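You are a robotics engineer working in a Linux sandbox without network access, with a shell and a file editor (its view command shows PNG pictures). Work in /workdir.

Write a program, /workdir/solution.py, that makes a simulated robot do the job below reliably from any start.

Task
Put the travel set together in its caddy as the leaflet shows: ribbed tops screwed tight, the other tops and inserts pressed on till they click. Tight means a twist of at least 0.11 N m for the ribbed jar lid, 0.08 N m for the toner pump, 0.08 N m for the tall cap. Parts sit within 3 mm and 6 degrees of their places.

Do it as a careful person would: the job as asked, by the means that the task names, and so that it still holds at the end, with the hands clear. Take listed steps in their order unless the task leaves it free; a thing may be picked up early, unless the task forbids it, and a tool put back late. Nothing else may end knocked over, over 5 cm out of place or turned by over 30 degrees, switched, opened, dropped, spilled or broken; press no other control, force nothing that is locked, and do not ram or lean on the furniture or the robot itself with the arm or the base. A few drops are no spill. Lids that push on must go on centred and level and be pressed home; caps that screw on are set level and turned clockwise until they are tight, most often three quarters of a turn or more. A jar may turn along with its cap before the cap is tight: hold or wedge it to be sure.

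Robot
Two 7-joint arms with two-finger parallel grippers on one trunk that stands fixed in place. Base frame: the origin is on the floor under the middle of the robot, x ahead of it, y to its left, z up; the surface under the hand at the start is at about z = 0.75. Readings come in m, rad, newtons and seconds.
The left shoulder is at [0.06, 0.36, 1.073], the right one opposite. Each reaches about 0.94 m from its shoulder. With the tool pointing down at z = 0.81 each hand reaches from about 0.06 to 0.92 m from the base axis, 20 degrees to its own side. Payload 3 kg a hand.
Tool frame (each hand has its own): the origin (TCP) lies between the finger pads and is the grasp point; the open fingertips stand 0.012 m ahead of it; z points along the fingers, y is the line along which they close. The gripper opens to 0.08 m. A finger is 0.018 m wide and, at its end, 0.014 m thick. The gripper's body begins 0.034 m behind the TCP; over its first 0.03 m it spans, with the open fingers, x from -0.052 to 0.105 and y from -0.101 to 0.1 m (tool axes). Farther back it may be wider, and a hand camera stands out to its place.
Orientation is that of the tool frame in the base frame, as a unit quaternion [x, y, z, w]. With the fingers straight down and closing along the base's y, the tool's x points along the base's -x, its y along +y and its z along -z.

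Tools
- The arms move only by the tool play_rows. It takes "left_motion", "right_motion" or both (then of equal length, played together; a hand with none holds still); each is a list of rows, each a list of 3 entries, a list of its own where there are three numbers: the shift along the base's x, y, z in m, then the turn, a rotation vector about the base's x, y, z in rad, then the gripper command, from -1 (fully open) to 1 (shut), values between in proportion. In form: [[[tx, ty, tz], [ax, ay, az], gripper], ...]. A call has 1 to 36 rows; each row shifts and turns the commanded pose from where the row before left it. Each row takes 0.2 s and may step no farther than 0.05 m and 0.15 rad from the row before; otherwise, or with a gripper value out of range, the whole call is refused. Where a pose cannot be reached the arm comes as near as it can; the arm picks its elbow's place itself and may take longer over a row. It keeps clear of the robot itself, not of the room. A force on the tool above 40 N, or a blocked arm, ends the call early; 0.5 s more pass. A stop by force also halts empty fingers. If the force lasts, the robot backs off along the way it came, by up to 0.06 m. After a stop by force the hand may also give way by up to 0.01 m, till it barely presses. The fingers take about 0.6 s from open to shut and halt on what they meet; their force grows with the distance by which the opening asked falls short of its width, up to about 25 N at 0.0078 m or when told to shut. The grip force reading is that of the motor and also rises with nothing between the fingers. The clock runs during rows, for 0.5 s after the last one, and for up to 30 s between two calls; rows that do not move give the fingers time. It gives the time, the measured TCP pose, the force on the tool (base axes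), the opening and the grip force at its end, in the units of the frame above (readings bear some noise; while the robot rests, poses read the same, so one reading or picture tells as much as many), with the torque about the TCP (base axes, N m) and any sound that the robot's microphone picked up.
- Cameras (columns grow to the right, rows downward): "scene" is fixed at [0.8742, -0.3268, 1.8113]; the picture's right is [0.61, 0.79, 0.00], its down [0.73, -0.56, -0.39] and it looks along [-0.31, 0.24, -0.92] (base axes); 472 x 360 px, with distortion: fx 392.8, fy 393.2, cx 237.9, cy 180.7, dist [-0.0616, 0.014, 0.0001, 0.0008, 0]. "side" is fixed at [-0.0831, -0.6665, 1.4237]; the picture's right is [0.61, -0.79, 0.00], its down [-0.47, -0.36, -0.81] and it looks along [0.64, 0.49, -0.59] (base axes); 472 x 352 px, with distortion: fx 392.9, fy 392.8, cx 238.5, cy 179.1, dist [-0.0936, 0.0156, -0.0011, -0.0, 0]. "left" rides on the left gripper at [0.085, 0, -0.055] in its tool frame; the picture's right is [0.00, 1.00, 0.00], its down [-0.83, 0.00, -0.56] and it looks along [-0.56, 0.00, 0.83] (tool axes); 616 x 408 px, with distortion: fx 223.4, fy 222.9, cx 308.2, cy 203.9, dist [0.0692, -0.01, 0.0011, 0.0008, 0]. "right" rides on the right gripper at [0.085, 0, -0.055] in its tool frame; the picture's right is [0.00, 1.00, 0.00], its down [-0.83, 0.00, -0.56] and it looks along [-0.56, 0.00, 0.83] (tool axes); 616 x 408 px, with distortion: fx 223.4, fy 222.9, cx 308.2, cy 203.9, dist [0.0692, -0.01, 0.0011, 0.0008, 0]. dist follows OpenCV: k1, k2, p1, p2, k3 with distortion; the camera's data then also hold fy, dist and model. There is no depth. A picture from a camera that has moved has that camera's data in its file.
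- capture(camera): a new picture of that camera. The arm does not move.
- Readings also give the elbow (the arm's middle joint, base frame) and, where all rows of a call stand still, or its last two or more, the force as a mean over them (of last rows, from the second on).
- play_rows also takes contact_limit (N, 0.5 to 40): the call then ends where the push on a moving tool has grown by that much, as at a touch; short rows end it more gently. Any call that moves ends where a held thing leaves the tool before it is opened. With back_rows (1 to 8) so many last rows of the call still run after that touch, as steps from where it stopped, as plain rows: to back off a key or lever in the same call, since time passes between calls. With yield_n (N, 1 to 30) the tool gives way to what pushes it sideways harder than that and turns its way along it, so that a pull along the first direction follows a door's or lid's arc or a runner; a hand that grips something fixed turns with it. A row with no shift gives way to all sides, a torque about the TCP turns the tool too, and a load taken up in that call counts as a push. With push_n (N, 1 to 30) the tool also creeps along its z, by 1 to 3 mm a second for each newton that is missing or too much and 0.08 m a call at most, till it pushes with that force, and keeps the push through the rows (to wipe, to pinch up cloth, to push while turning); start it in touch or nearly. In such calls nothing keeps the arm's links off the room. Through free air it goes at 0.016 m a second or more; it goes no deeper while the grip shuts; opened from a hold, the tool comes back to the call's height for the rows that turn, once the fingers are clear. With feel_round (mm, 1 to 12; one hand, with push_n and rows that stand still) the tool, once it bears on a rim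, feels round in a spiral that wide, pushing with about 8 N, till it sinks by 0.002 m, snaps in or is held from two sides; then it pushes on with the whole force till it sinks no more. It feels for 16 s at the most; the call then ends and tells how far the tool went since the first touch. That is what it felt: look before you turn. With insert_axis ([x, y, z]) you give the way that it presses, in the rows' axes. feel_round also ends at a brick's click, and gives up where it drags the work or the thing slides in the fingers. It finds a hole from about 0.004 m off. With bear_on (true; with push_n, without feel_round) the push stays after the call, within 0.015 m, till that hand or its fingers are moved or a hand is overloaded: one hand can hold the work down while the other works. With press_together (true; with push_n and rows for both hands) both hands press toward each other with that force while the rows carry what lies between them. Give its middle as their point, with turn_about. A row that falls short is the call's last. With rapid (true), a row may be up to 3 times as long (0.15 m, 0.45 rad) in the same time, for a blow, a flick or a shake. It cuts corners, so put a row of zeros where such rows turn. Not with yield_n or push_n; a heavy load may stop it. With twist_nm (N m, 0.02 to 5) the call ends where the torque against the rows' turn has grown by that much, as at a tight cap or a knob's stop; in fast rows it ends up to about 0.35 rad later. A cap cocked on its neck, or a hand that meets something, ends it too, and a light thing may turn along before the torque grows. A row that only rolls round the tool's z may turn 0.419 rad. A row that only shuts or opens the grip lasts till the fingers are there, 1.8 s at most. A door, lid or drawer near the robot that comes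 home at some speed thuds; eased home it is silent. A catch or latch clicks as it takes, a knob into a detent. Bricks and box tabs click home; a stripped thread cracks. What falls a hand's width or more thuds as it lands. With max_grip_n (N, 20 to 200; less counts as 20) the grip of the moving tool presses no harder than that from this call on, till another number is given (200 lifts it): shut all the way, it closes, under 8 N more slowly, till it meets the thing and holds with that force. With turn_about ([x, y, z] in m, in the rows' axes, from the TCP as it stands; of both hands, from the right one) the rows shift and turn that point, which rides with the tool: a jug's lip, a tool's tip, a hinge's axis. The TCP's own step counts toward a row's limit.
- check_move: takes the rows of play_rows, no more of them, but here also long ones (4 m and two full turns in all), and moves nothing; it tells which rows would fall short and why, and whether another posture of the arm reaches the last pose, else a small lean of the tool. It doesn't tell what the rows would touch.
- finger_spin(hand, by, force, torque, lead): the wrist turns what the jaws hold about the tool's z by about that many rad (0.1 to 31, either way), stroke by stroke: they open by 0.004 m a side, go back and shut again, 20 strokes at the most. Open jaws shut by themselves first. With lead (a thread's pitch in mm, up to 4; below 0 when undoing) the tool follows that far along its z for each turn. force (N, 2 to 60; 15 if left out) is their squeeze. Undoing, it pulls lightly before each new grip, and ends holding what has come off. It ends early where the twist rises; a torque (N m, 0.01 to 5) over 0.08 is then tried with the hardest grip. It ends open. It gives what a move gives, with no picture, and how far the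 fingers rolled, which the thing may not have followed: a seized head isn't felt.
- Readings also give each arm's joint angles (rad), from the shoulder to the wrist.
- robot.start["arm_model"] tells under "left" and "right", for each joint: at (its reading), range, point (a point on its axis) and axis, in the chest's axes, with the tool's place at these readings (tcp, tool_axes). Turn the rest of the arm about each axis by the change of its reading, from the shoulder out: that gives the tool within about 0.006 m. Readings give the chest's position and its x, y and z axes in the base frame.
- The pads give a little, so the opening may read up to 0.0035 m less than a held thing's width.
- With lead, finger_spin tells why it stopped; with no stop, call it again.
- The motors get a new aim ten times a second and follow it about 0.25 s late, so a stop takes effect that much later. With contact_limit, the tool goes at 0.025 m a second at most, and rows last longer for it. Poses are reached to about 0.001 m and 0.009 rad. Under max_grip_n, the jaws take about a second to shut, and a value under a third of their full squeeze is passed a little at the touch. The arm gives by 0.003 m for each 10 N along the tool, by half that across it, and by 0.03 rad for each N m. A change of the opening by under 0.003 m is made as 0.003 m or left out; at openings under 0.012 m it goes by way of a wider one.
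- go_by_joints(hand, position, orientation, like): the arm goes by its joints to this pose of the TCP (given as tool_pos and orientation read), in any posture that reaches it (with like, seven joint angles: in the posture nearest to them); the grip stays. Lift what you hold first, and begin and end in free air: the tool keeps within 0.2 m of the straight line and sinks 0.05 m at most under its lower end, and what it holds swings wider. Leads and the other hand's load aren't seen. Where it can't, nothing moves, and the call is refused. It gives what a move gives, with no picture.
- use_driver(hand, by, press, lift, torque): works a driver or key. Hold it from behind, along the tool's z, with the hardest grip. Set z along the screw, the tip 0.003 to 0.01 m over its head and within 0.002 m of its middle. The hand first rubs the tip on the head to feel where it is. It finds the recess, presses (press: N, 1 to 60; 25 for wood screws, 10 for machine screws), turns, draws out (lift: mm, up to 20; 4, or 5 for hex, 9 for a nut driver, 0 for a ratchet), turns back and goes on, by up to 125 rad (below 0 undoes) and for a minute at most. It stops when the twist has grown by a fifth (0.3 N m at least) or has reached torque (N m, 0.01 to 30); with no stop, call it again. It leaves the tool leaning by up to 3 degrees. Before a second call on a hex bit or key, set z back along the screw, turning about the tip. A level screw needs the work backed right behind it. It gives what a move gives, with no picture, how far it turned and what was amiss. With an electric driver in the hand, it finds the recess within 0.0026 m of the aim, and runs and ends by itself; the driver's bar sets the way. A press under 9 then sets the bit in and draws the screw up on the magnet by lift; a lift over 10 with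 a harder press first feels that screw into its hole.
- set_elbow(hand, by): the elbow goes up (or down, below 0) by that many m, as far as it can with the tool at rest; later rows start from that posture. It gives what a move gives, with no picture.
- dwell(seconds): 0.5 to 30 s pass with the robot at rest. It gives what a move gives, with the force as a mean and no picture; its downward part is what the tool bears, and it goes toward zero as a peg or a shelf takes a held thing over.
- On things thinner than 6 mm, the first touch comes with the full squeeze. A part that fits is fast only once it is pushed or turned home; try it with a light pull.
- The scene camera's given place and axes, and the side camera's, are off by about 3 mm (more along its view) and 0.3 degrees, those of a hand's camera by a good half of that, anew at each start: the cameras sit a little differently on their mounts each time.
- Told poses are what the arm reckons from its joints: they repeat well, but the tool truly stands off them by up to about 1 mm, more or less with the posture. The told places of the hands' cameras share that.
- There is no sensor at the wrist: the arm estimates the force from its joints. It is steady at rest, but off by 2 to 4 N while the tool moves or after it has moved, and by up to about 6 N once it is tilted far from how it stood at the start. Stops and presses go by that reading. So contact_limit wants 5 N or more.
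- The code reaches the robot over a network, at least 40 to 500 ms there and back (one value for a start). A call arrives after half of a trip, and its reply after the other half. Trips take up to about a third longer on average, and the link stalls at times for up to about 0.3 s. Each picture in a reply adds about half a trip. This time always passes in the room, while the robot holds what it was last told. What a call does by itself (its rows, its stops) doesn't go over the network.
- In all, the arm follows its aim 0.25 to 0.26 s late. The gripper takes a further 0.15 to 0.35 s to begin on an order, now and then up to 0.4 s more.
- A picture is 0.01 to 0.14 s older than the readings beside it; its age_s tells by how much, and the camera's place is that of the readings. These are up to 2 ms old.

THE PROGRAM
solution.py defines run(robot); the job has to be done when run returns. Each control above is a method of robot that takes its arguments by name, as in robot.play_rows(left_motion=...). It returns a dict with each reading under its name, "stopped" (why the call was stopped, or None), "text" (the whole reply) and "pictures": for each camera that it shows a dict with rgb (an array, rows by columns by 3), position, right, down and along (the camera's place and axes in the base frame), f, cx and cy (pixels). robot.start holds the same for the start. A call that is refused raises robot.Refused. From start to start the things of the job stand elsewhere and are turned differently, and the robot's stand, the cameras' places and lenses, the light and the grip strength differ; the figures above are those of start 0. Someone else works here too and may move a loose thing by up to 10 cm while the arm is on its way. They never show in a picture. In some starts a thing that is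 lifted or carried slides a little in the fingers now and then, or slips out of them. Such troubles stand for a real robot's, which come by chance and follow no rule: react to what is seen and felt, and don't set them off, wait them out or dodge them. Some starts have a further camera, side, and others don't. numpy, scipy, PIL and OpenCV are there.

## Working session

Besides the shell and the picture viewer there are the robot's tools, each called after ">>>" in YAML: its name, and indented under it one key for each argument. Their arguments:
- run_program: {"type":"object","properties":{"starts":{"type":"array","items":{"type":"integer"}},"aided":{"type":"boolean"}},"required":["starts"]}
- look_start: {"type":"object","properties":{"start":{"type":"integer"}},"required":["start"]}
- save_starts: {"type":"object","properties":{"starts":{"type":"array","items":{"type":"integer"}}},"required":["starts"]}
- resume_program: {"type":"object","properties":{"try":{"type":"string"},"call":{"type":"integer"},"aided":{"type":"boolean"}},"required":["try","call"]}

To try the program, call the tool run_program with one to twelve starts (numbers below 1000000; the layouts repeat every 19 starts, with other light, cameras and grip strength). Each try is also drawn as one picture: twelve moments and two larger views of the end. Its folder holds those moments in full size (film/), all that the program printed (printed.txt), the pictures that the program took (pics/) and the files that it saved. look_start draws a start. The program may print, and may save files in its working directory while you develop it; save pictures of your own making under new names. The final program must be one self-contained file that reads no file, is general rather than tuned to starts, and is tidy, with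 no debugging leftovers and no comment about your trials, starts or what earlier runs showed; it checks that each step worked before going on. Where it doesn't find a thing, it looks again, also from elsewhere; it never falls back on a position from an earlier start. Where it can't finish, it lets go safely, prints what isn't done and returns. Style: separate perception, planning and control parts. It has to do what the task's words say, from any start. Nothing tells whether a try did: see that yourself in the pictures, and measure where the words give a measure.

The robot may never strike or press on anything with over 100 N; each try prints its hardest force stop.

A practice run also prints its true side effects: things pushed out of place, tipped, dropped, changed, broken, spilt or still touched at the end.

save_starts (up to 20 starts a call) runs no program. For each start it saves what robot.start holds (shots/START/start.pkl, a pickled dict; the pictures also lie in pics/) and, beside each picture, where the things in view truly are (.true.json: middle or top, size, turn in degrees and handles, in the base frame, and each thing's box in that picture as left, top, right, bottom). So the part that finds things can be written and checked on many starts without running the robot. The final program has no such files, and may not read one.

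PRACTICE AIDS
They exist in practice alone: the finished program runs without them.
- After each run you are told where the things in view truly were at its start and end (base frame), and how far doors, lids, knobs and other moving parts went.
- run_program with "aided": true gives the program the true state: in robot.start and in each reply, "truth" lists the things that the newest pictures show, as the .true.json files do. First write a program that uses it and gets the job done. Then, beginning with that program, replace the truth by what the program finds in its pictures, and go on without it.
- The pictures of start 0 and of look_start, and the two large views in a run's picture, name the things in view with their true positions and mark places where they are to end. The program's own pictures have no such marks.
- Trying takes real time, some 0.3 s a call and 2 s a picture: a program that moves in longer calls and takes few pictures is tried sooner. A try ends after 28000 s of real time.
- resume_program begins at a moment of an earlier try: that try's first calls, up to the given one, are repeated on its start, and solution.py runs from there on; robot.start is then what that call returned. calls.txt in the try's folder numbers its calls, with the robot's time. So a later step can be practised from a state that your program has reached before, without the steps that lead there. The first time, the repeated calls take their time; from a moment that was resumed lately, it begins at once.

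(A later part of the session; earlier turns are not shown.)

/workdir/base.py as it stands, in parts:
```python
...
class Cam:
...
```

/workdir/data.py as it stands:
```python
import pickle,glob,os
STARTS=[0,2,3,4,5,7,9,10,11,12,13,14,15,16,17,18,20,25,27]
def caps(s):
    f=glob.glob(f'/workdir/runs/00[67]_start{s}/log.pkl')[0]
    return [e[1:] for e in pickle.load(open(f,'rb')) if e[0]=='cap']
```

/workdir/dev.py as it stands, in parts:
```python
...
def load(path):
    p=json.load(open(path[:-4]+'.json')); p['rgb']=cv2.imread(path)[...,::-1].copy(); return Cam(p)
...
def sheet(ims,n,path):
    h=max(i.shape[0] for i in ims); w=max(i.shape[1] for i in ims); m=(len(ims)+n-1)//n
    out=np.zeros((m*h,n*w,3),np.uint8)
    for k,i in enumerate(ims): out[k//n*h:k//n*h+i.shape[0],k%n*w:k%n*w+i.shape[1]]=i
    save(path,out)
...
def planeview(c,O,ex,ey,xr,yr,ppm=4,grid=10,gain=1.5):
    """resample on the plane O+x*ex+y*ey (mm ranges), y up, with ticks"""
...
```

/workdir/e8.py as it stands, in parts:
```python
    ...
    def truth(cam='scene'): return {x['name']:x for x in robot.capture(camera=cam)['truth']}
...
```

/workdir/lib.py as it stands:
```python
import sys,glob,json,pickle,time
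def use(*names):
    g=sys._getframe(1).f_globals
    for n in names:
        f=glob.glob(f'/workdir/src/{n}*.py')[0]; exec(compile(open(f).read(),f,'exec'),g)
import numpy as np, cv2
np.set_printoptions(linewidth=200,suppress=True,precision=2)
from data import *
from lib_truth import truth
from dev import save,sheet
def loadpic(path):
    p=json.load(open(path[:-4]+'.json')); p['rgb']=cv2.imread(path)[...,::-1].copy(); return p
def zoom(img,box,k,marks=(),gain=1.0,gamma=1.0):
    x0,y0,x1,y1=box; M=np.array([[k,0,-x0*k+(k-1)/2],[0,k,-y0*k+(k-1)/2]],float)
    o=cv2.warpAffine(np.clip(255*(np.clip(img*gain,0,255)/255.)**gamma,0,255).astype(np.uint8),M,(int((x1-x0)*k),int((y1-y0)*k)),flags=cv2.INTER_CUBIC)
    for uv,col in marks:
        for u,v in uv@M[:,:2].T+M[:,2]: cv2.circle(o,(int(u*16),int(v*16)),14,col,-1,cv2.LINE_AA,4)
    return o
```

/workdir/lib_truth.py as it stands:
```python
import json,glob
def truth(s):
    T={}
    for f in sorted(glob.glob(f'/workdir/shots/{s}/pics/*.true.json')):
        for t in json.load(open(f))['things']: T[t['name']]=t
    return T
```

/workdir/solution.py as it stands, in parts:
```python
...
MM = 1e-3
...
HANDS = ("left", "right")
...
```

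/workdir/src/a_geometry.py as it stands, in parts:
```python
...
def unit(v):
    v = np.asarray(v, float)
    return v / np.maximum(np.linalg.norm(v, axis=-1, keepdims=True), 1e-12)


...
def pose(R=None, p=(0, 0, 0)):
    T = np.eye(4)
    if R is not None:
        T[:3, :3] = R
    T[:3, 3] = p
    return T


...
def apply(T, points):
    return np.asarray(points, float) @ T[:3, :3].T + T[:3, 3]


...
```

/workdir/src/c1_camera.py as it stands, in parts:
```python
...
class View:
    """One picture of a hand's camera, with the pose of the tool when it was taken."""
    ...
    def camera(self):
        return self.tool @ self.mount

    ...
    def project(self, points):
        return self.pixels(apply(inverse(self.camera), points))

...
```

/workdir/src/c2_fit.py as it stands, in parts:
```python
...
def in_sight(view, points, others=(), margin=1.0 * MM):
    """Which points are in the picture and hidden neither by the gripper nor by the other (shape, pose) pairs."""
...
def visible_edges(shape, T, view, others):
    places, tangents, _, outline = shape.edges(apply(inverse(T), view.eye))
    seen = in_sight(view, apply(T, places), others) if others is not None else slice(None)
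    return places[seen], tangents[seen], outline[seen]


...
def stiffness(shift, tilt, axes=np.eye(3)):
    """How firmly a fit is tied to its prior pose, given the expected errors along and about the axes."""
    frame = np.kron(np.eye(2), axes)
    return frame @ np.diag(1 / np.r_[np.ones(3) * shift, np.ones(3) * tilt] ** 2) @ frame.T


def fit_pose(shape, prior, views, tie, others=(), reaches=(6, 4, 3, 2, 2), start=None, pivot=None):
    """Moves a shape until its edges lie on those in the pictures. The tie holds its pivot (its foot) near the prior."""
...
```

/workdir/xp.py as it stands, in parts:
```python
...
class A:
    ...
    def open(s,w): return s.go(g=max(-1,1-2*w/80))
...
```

View /workdir/tmp/a.png

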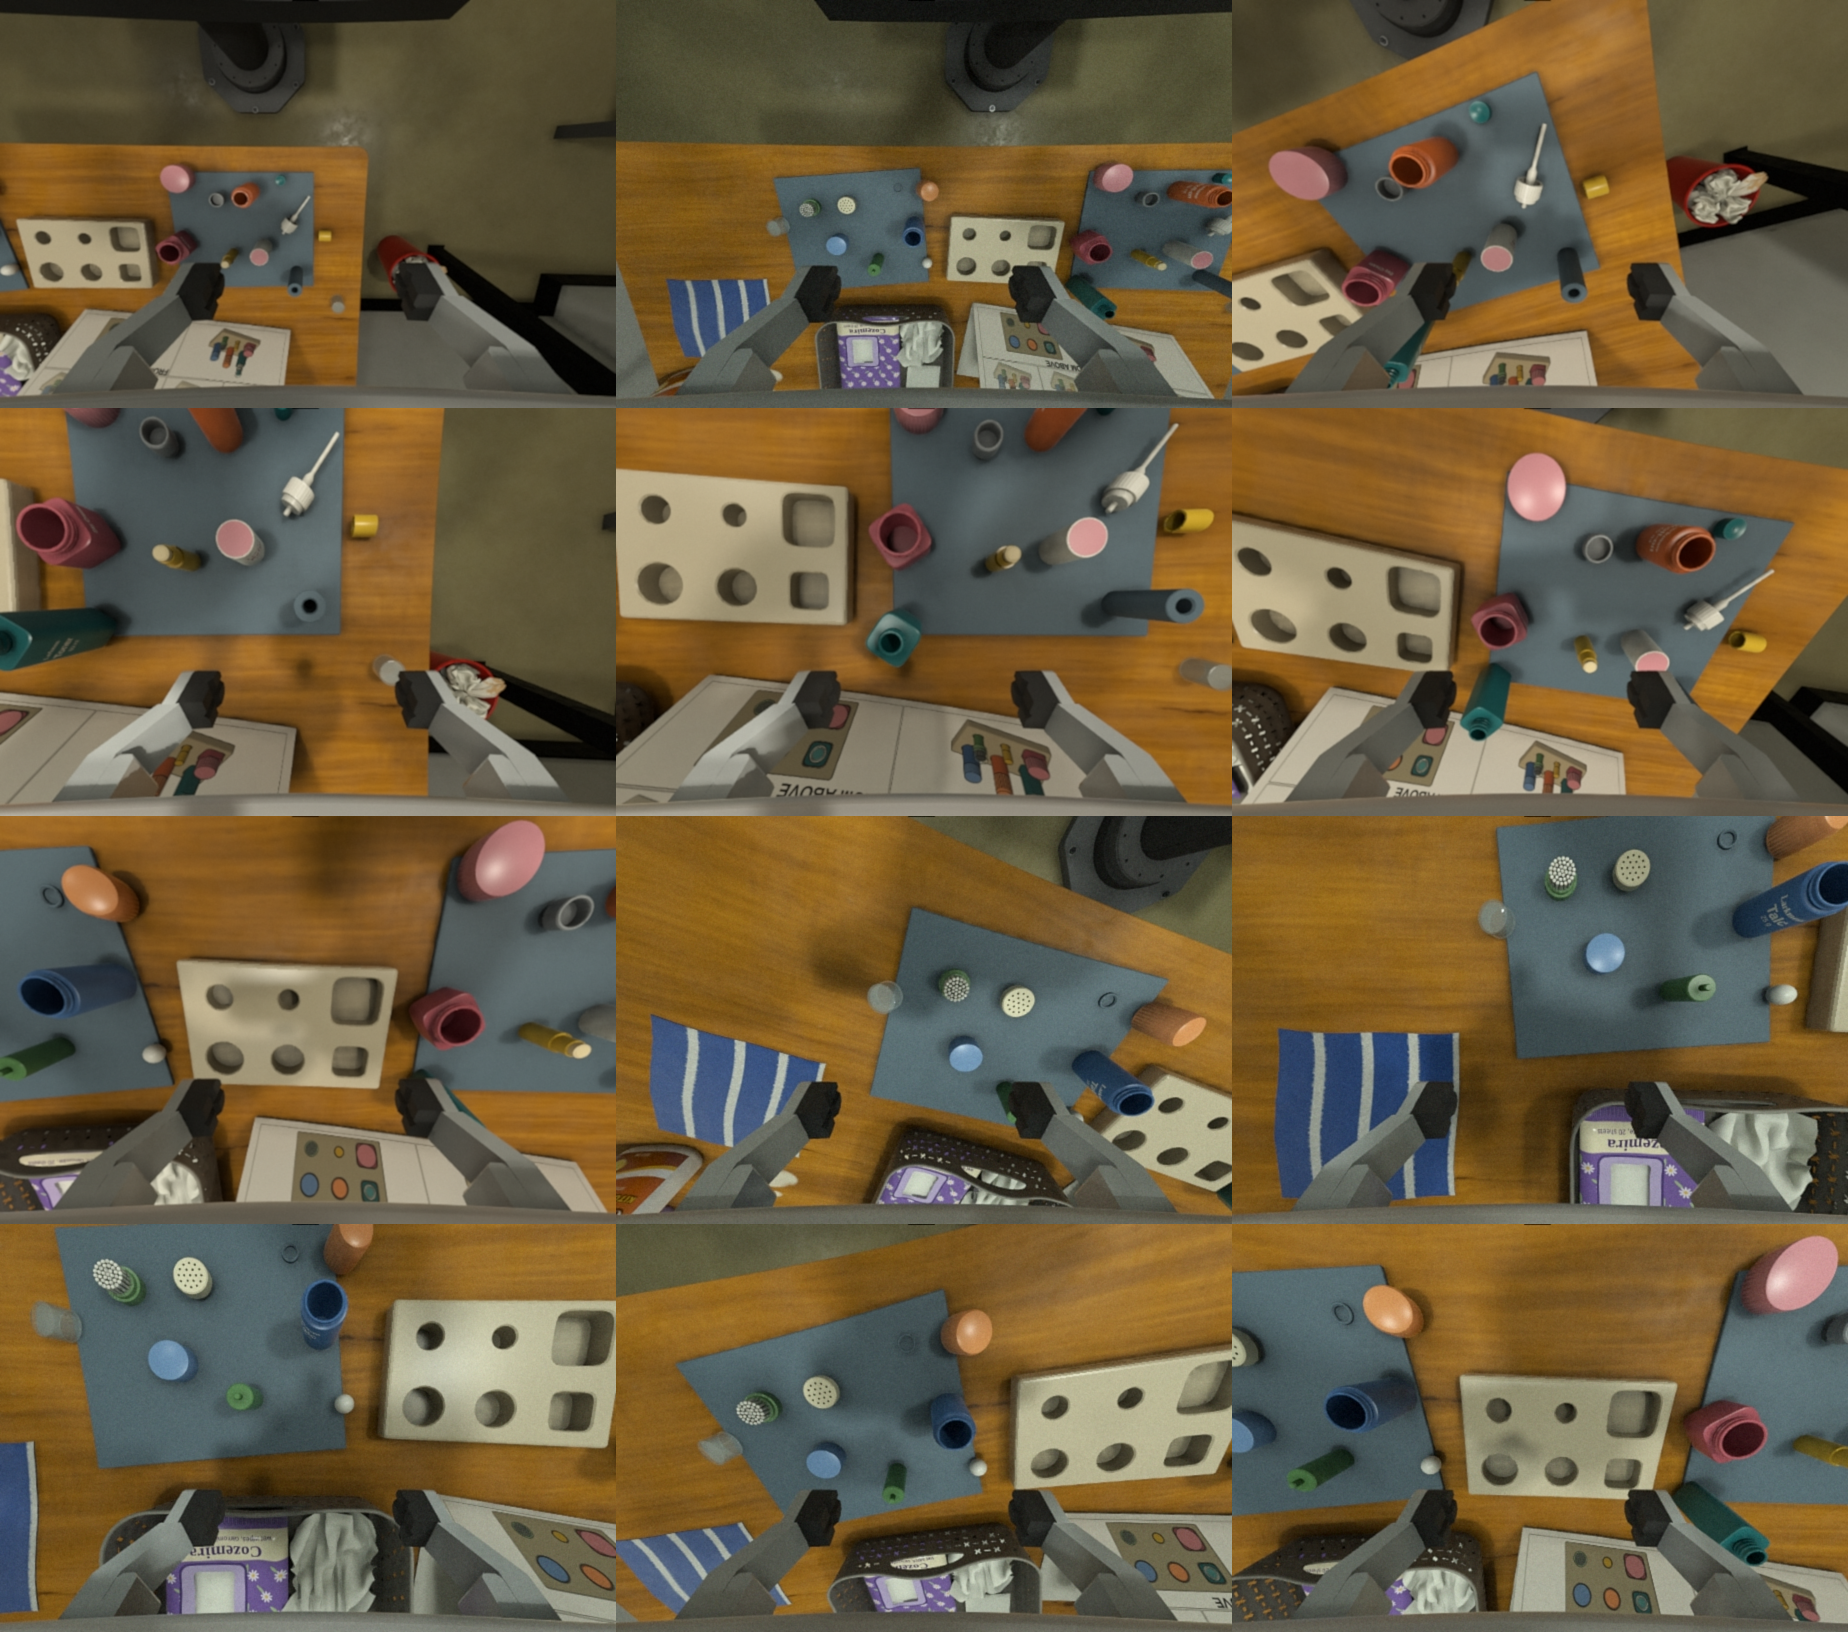

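```bash
cd /workdir && cat > t.py <<'E'
from lib import *
ims=[]
for s in STARTS[1:]:
    C=caps(s); P=[p for h,tag,o,p in C if tag=='over' and h=='left']
    im=P[0]['rgb'][100:400,0:440].copy(); cv2.putText(im,str(s),(5,20),0,0.7,(255,255,0),2); ims.append(im)
sheet(ims[:16],4,'tmp/a.png')
E
python t.py
```

```text
(no output)
```

View /workdir/tmp/a.png

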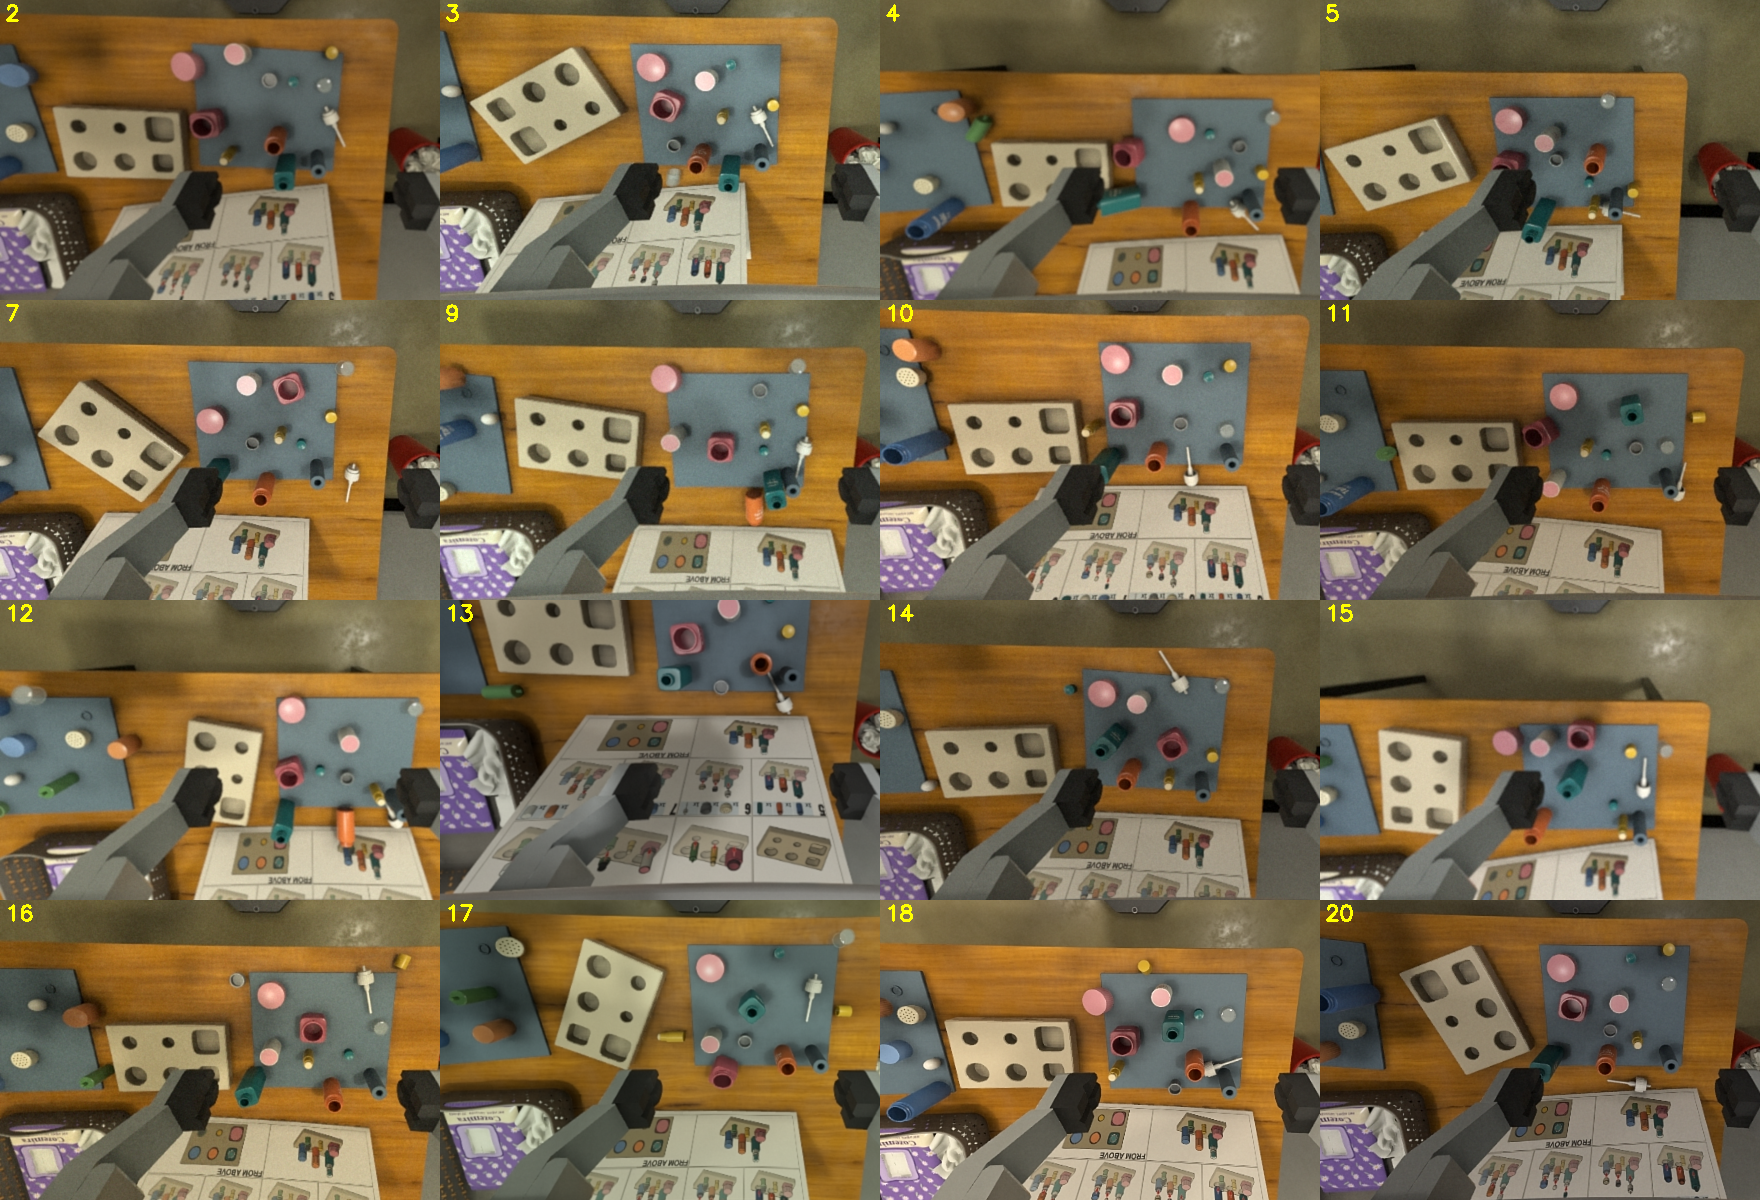

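```bash
cd /workdir && cat >> lib.py <<'E'
def truth_pose(t,S):
    import numpy as np
    T=np.eye(4); T[:3,3]=t['centre']; T[2,3]-=S.height/2
    a=np.radians(t.get('yaw',0) or 0); T[:2,:2]=[[np.cos(a),-np.sin(a)],[np.sin(a),np.cos(a)]]
    return T
def crop(v,P,half,size=300,marks=(),gain=1.0,gamma=0.8):
    c=v.project(np.array(P)); r=half*223/((np.array(P)-v.eye)@v.camera[:3,2])
    im=zoom(v.image,(c[0]-r,c[1]-r,c[0]+r+1,c[1]+r+1),size/2/r,marks,gain,gamma)
    return im[:size,:size]
E
python - <<'E'
from lib import *
for n,t in truth(0).items(): print(t)
for s in (4,9,12): 
  for n,t in truth(s).items():
    if t['tilt']>3: print(s,t)
import glob
for f in sorted(glob.glob('runs/003_start0/pics/*.png')):
    p=json.load(open(f[:-4]+'.json')); print(f[-14:],np.array(p['position']),np.array(p['along']))
E
ls runs
```

```text
{'name': 'travel caddy', 'centre': [0.58, -0.167, 0.762], 'size': [0.21, 0.136, 0.024], 'yaw': -92.0, 'tilt': 0, 'foot_top_z': [0.75, 0.774], 'box': [197, 168, 288, 229]}
{'name': 'square jar', 'centre': [0.566, -0.008, 0.776], 'size': [0.048, 0.048, 0.041], 'yaw': -147.0, 'tilt': 0, 'foot_top_z': [0.756, 0.797], 'box': [185, 164, 203, 184]}
{'name': 'cream refill', 'centre': [0.573, 0.151, 0.779], 'size': [0.033, 0.033, 0.047], 'yaw': 156.0, 'tilt': 0, 'foot_top_z': [0.756, 0.803], 'box': [152, 144, 164, 163]}
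{'name': 'toner bottle', 'centre': [0.656, -0.01, 0.798], 'size': [0.036, 0.036, 0.084], 'yaw': 145.0, 'tilt': 0, 'foot_top_z': [0.756, 0.84], 'box': [208, 140, 222, 169]}
{'name': 'lip balm', 'centre': [0.586, 0.09, 0.781], 'size': [0.02, 0.02, 0.05], 'yaw': -67.0, 'tilt': 0, 'foot_top_z': [0.756, 0.806], 'box': [171, 150, 179, 166]}
{'name': 'roller bottle', 'centre': [0.461, 0.131, 0.788], 'size': [0.035, 0.035, 0.065], 'yaw': -28.0, 'tilt': 0, 'foot_top_z': [0.756, 0.821], 'box': [126, 158, 141, 182]}
{'name': 'roller ball', 'centre': [0.608, -0.314, 0.766], 'size': [0.02, 0.02, 0.02], 'yaw': -21.0, 'tilt': 0, 'foot_top_z': [0.756, 0.776], 'box': [291, 207, 298, 214]}
{'name': 'talc shaker', 'centre': [0.531, -0.339, 0.789], 'size': [0.038, 0.038, 0.066], 'yaw': 40.0, 'tilt': 0, 'foot_top_z': [0.756, 0.822], 'box': [279, 210, 297, 240]}
{'name': 'brush handle', 'centre': [0.602, -0.412, 0.783], 'size': [0.024, 0.024, 0.054], 'yaw': 142.0, 'tilt': 0, 'foot_top_z': [0.756, 0.81], 'box': [323, 214, 335, 234]}
{'name': 'ribbed jar lid', 'centre': [0.436, 0.009, 0.767], 'size': [0.048, 0.048, 0.023], 'yaw': -159.0, 'tilt': 0, 'foot_top_z': [0.756, 0.779], 'box': [147, 188, 167, 206]}
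{'name': 'toner pump', 'centre': [0.505, 0.216, 0.769], 'size': [0.027, 0.027, 0.089], 'yaw': 147.0, 'tilt': 90, 'foot_top_z': [0.756, 0.783], 'box': [113, 153, 142, 162]}
{'name': 'pump button', 'centre': [0.439, 0.189, 0.763], 'size': [0.018, 0.018, 0.014], 'yaw': 26.0, 'tilt': 0, 'foot_top_z': [0.756, 0.77], 'box': [113, 170, 120, 177]}
{'name': 'narrow cover', 'centre': [0.701, 0.3, 0.762], 'size': [0.027, 0.027, 0.025], 'yaw': -89.0, 'tilt': 0, 'foot_top_z': [0.75, 0.775]}
{'name': 'balm cap', 'centre': [0.549, 0.272, 0.76], 'size': [0.021, 0.021, 0.023], 'yaw': 1.0, 'tilt': 89, 'foot_top_z': [0.747, 0.773], 'box': [123, 145, 132, 154]}
{'name': 'ball holder', 'centre': [0.474, 0.074, 0.766], 'size': [0.026, 0.026, 0.02], 'yaw': 3.0, 'tilt': 0, 'foot_top_z': [0.756, 0.776], 'box': [147, 176, 156, 186]}
{'name': 'tall cap', 'centre': [0.457, -0.315, 0.772], 'size': [0.035, 0.035, 0.037], 'yaw': -173.0, 'tilt': 15, 'foot_top_z': [0.75, 0.795], 'box': [252, 233, 270, 254]}
4 {'name': 'square jar', 'centre': [0.578, 0.125, 0.776], 'size': [0.048, 0.048, 0.041], 'yaw': -84.0, 'tilt': 15, 'foot_top_z': [0.749, 0.802], 'box': [215, 171, 225, 183]}
4 {'name': 'toner bottle', 'centre': [0.674, 0.101, 0.786], 'size': [0.036, 0.036, 0.084], 'yaw': -92.0, 'tilt': 71, 'foot_top_z': [0.755, 0.817], 'box': [233, 169, 242, 177]}
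4 {'name': 'brush handle', 'centre': [0.529, -0.147, 0.762], 'size': [0.024, 0.024, 0.054], 'yaw': 54.0, 'tilt': 90, 'foot_top_z': [0.748, 0.776], 'box': [228, 206, 237, 212]}
4 {'name': 'toner pump', 'centre': [0.721, 0.356, 0.769], 'size': [0.027, 0.027, 0.089], 'yaw': 132.0, 'tilt': 90, 'foot_top_z': [0.753, 0.785]}
4 {'name': 'tall cap', 'centre': [0.493, -0.166, 0.773], 'size': [0.035, 0.035, 0.037], 'yaw': -143.0, 'tilt': 18, 'foot_top_z': [0.748, 0.798], 'box': [222, 206, 231, 216]}
9 {'name': 'roller bottle', 'centre': [0.704, 0.247, 0.768], 'size': [0.035, 0.035, 0.065], 'yaw': -87.0, 'tilt': 90, 'foot_top_z': [0.743, 0.792], 'box': [127, 222, 137, 238]}
9 {'name': 'ribbed jar lid', 'centre': [0.435, 0.088, 0.766], 'size': [0.048, 0.048, 0.023], 'yaw': 96.0, 'tilt': 11, 'foot_top_z': [0.748, 0.784], 'box': [278, 228, 303, 248]}
9 {'name': 'toner pump', 'centre': [0.59, 0.339, 0.769], 'size': [0.027, 0.027, 0.089], 'yaw': -95.0, 'tilt': 89, 'foot_top_z': [0.751, 0.786], 'box': [135, 257, 165, 279]}
9 {'name': 'narrow cover', 'centre': [0.414, 0.322, 0.766], 'size': [0.027, 0.027, 0.025], 'yaw': 166.0, 'tilt': 17, 'foot_top_z': [0.749, 0.782], 'box': [222, 285, 242, 308]}
12 {'name': 'roller bottle', 'centre': [0.741, 0.318, 0.778], 'size': [0.035, 0.035, 0.065], 'yaw': 60.0, 'tilt': 68, 'foot_top_z': [0.743, 0.812], 'box': [119, 202, 149, 230]}
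12 {'name': 'toner pump', 'centre': [0.716, 0.412, 0.763], 'size': [0.027, 0.027, 0.089], 'yaw': -150.0, 'tilt': 90, 'foot_top_z': [0.75, 0.777], 'box': [87, 238, 129, 253]}
s/000_left.png [0.45 0.12 1.13] [ 0.56  0.   -0.83]
/000_right.png [ 0.4  -0.4   1.16] [ 0.56  0.   -0.83]
/000_scene.png [ 0.87 -0.33  1.81] [-0.31  0.24 -0.92]
s/000_side.png [-0.08 -0.67  1.42] [ 0.64  0.49 -0.59]
s/002_left.png [0.73 0.11 0.99] [ 0.85 -0.13 -0.51]
s/004_left.png [ 0.7  -0.09  0.99] [ 0.85 -0.14 -0.51]
s/007_left.png [ 0.66 -0.08  0.92] [ 0.85 -0.14 -0.51]
s/009_left.png [0.7  0.11 0.92] [ 0.85 -0.13 -0.52]
s/012_left.png [0.66 0.11 0.9 ] [ 0.85 -0.13 -0.51]
/018_right.png [ 0.5  -0.33  1.13] [0. 1. 0.]
/020_right.png [ 0.5  -0.33  1.13] [0. 1. 0.]
/024_right.png [ 0.5  -0.33  1.13] [0. 1. 0.]
s/031_left.png [0.35 0.03 0.91] [ 0.56 -0.   -0.83]
s/033_left.png [0.35 0.15 0.91] [ 0.56 -0.   -0.83]
s/036_left.png [0.45 0.22 0.92] [ 0.56  0.   -0.83]
s/038_left.png [0.45 0.08 0.92] [ 0.56 -0.   -0.83]
s/041_left.png [0.55 0.26 0.92] [ 0.56 -0.   -0.83]
/046_right.png [ 0.36 -0.52  0.92] [ 0.56  0.   -0.83]
/048_right.png [ 0.35 -0.36  0.91] [ 0.56 -0.   -0.83]
/050_right.png [ 0.46 -0.48  0.91] [ 0.56 -0.   -0.83]
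/053_right.png [ 0.45 -0.33  0.91] [ 0.57  0.   -0.82]
/055_right.png [ 0.46 -0.17  0.92] [ 0.57  0.   -0.82]
002_start0
003_start0
004_start0
004_start13
004_start4
005_start0
006_start0
006_start1
006_start10
006_start11
006_start2
006_start3
006_start4
006_start5
006_start6
006_start7
006_start8
006_start9
007_start12
007_start13
007_start14
007_start15
007_start16
007_start17
007_start18
007_start20
007_start25
007_start27
008_start0
009_start0
010_start0
011_start0
012_start0
013_start0
014_start0
015_start0
016_start0
017_start0
018_start0
019_start0
020_start0
021_start0
022_start0
023_start0
024_start0
025_start0
```

```bash
cd /workdir && cat >> lib.py <<'E'
TRUE_NAME={'ribbed jar lid':'jar lid','travel caddy':'caddy'}
def truths(s):
    return {TRUE_NAME.get(n,n):t for n,t in truth(s%19).items()}
_views={}
def views(s,g,tags=('over','survey','calib')):
    if s not in _views:
        C=caps(s); out=[]
        for h in g['HANDS']:
            V=[g['View'](p,h,0.08) for hh,tag,o,p in C if hh==h and o[h+'_width']>0.07 and tag!='calib']
            M,sup=g['find_mount'](V)
            out+=[(tag,g['View'](p,h,o[h+'_width'],M)) for hh,tag,o,p in C if hh==h]
        _views[s]=out
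    return [v for tag,v in _views[s] if tag in tags]
E
cat > t_show.py <<'E'
from lib import *
use('a_','b1','b2','b3','c1','c2')
V=views(0,globals()); M={v.hand:v.mount for v in V}
for f in sorted(glob.glob('runs/003_start0/pics/0[3-5]*.png')):
    h=f.split('_')[-1][:-4]; V.append(View(loadpic(f),h,0.08,M[h]))
TT=truths(0); P={n:truth_pose(t,SHAPES[n]) for n,t in TT.items() if t['tilt']==0}
for n,p in {'sifter':(0.488,-0.463,.756),'brush head':(0.494,-0.531,.756),'talc cap':(0.569,-0.486,.756),'wide cover':(0.532,-0.603,.75)}.items(): P[n]=pose(None,p)
ims=[]
for n in sys.argv[1:]:
    S=SHAPES[n]; T=P[n]; c=apply(T,S.middle)
    W=[v for v in V if in_sight(v,apply(T,S.cloud)).mean()>0.9 and np.linalg.norm(v.eye-c)<0.3]; W.sort(key=lambda v:np.linalg.norm(v.eye-c))
    f=fit_pose(S,T,W,stiffness([3*MM,3*MM,0.3*MM],[0.001,0.001,0.05])); print(n,len(W),(f.pose-T)[:3,3]*1000,round(f.support,2))
    W=W[:5]; W.sort(key=lambda v:unit(v.eye-c)[2]); W=[W[0],W[len(W)//2],W[-1]]
    for v in W:
        for m in (0,1): ims.append(crop(v,c,S.reach*1.15,300,[(v.project(apply(f.pose,visible_edges(S,f.pose,v,())[0])),(255,255,0))][:m],1.3))
sheet(ims,6,'tmp/a.png')
E
python t_show.py "square jar" "cream refill" "toner bottle" "lip balm" "roller bottle"
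```

```text
square jar 14 [-1.01  0.41 -0.02] 0.65
cream refill 6 [ 0.01  0.3  -0.21] 0.65
toner bottle 2 [-0.56  0.23 -0.04] 0.69
lip balm 7 [-0.4   0.56 -0.29] 0.63
roller bottle 6 [-0.36  0.21 -0.31] 0.68
```

View /workdir/tmp/a.png

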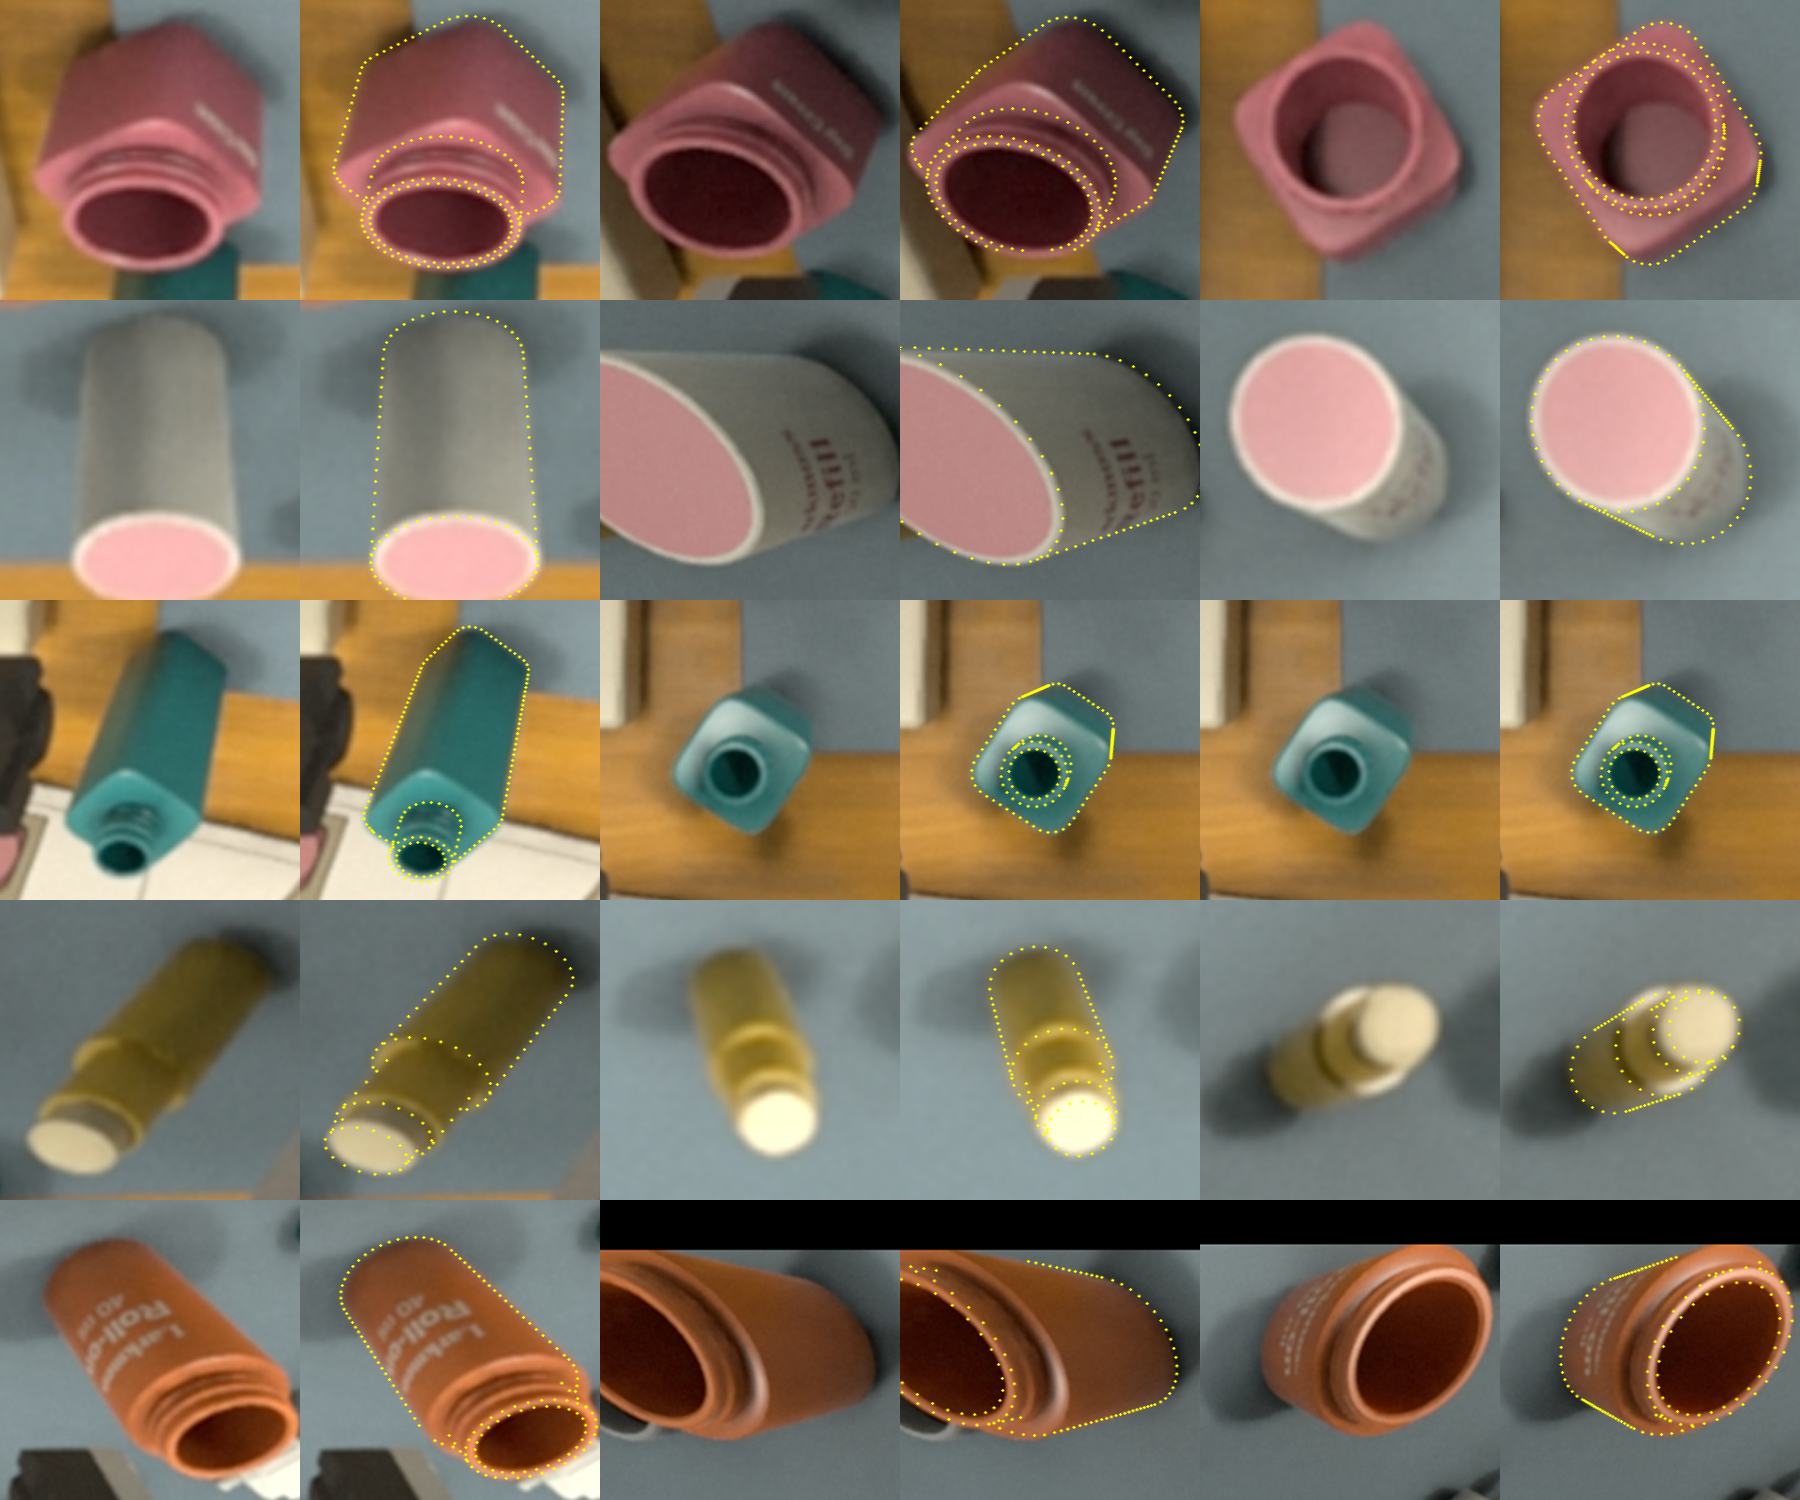

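```bash
cd /workdir && sed -i 's/S.reach\*1.15,300/S.reach*1.25,240/' t_show.py && python t_show.py "talc shaker" "brush handle" "jar lid" "pump button" "ball holder" "sifter" "brush head" "talc cap" "wide cover" "narrow cover" && python - <<'E'
import cv2,numpy as np
a=cv2.imread('/workdir/tmp/a.png'); h=a.shape[0]//2
b=np.hstack([a[:h],a[h:]]); cv2.imwrite('/workdir/tmp/a.png',cv2.resize(b,None,fx=0.69,fy=0.69,interpolation=cv2.INTER_AREA))
E
```

```text
talc shaker 16 [-0.37  1.61 -0.23] 0.57
brush handle 4 [-1.5   1.09 -0.02] 0.64
jar lid 4 [-0.36 -0.21  0.17] 0.59
pump button 4 [-0.96  0.06 -0.1 ] 0.77
ball holder 7 [-0.38 -0.05 -0.52] 0.62
sifter 8 [-2.42  0.76 -0.4 ] 0.63
brush head 6 [-1.98  1.21 -0.51] 0.68
talc cap 7 [-4.29  0.1  -0.44] 0.58
wide cover 3 [ 0.91  1.45 -0.02] 0.24
narrow cover 1 [-0.63  0.65 -0.01] 0.78
```

View /workdir/tmp/a.png

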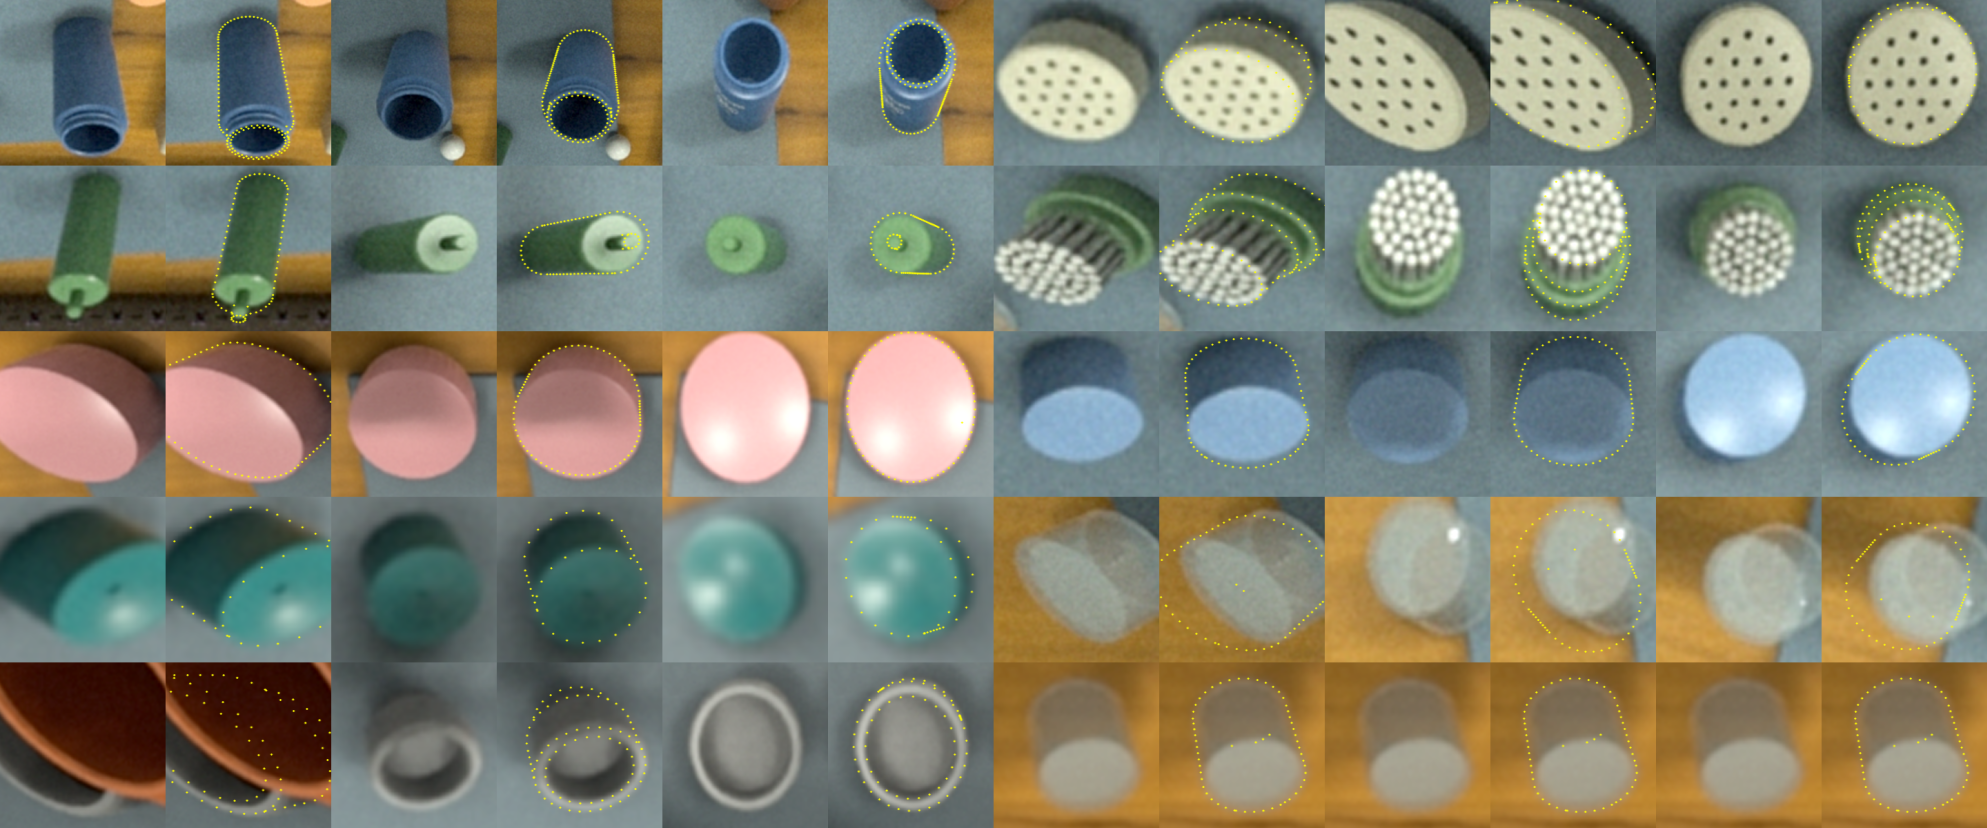

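```bash
cd /workdir && cat > t.py <<'E'
from lib import *
use('a_','b1','b2','b3','c1','c2')
for s in STARTS[:10]:
    V=views(s,globals(),('over','survey'))
    for h in HANDS:
        W=[];M=[]
        for v in V:
            if v.hand!=h: continue
            im=cv2.blur(v.rgb,(3,3))[::3,::3].reshape(-1,3).astype(float); c=np.log(im+4)
            w=(c[:,0]-c[:,1]>0.25)&(c[:,1]-c[:,2]>0.6); m=(c[:,2]-c[:,0]>0.1)&(c[:,2]-c[:,0]<0.7)&(c[:,1]-c[:,0]>0.05)
            W.append(np.median(im[w],0)); M.append(np.median(im[m],0))
        W=np.array(W);M=np.array(M); w=np.median(W,0);m=np.median(M,0)
        print(s,h,w,m,np.log(w/m),W[:,1].astype(int),M[:,1].astype(int))
E
python t.py
```

```text
0 left [139.5  92.   32.5] [75.5 86.  86.5] [ 0.61  0.07 -0.98] [90 99 93 91 95 85] [81 87 85 83 96 94]
0 right [131.   91.5  30. ] [76.5 93.  98. ] [ 0.54 -0.02 -1.18] [85 94 90 86 94 93] [84 97 92 99 90 94]
2 left [133.   86.5  30. ] [74.  84.5 83.5] [ 0.59  0.02 -1.02] [85 90 88 77 88 76] [89 87 79 68 99 82]
2 right [135.   88.5  28.5] [76.5 87.5 97.5] [ 0.57  0.01 -1.23] [90 82 93 87 87 92] [89 80 86 98 83 98]
3 left [163.  115.   40.5] [ 93.5 110.5 111.5] [ 0.56  0.04 -1.01] [117 118 109 117 113 110] [114 110 109 106 111 117]
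3 right [148.5 103.   33. ] [ 89.  106.5 110. ] [ 0.51 -0.03 -1.2 ] [ 95 102 101 104 110 110] [ 94 108 100 119 105 111]
4 left [135.   89.   30.5] [83.5  95.75 94.5 ] [ 0.48 -0.07 -1.13] [95 89 91 81 89 80] [105  97 109  94  93  85]
4 right [148.   96.5  31. ] [ 90.  102.5 105. ] [ 0.5  -0.06 -1.22] [97 95 98 96 98 96] [108 104  98 104  93 101]
5 left [147. 100.  37.] [83. 96. 97.] [ 0.57  0.04 -0.96] [ 97  95 100 101 100] [ 92  91  96 101 101]
5 right [142.5  99.5  34.5] [ 81.   98.5 105. ] [ 0.56  0.01 -1.11] [103  96  91 103 103  95] [104  89  96 115 101  93]
7 left [155.  104.   37.5] [ 90.  103.5 104. ] [ 0.54  0.   -1.02] [112 104 105 104 104 102] [112  99 105 101 102 108]
7 right [163.  108.   33.5] [ 91.  106.5 116. ] [ 0.58  0.01 -1.24] [100 111 120 105 113  97] [ 92 108 105 121 114 103]
9 left [157.5 109.   38.5] [ 95.5 112.5 113. ] [ 0.5  -0.03 -1.08] [116 108 104 109 118 109] [122 110 118 102 108 115]
9 right [193.  133.5  43.5] [113.  133.  136.5] [ 0.54  0.   -1.14] [120 137 132 135 139 129] [129 130 118 144 136 136]
10 left [161.5 106.   38.5] [107.75 120.5  120.5 ] [ 0.4  -0.13 -1.14] [111 106 102 106 119  96] [111 121 122 120 122 111]
10 right [153.5 104.5  36. ] [ 89. 104. 112.] [ 0.55  0.   -1.13] [108 107 108  93 102  96] [107 113 106 102 100 102]
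11 left [129.5  82.   26.5] [42.  62.  61.5] [ 1.13  0.28 -0.84] [82 95 96 81 82 71] [74 69 64 45 54 60]
11 right [138.5  90.   29. ] [82. 93. 96.] [ 0.52 -0.03 -1.2 ] [78 89 82 91 99 95] [92 94 81 98 94 85]
12 left [157. 107.  38.] [100. 114. 113.] [ 0.45 -0.06 -1.09] [112 107  99 115  87] [124 114 113 121  94]
12 right [162. 110.  36.] [100. 115. 121.] [ 0.48 -0.04 -1.21] [108 110 121 110 100] [115 106 123 105 116]
```

```bash
cd /workdir && cat > t.py <<'E'
from lib import *
from dev import planeview, Cam, ortho
ims=[]
for s in (13,0):
    C=caps(s); 
    for h,tag,o,p in C:
        if h=='right' and tag=='over':
            c=Cam(p); x0=350 if s==13 else 620
            for z in (0.75,0.85): ims.append(planeview(c,[0,0,z],[0,-1,0],[1,0,0],(80,520),(x0,x0+330),ppm=2,grid=20))
sheet(ims,2,'tmp/a.png')
E
python t.py
```

```text
(no output)
```

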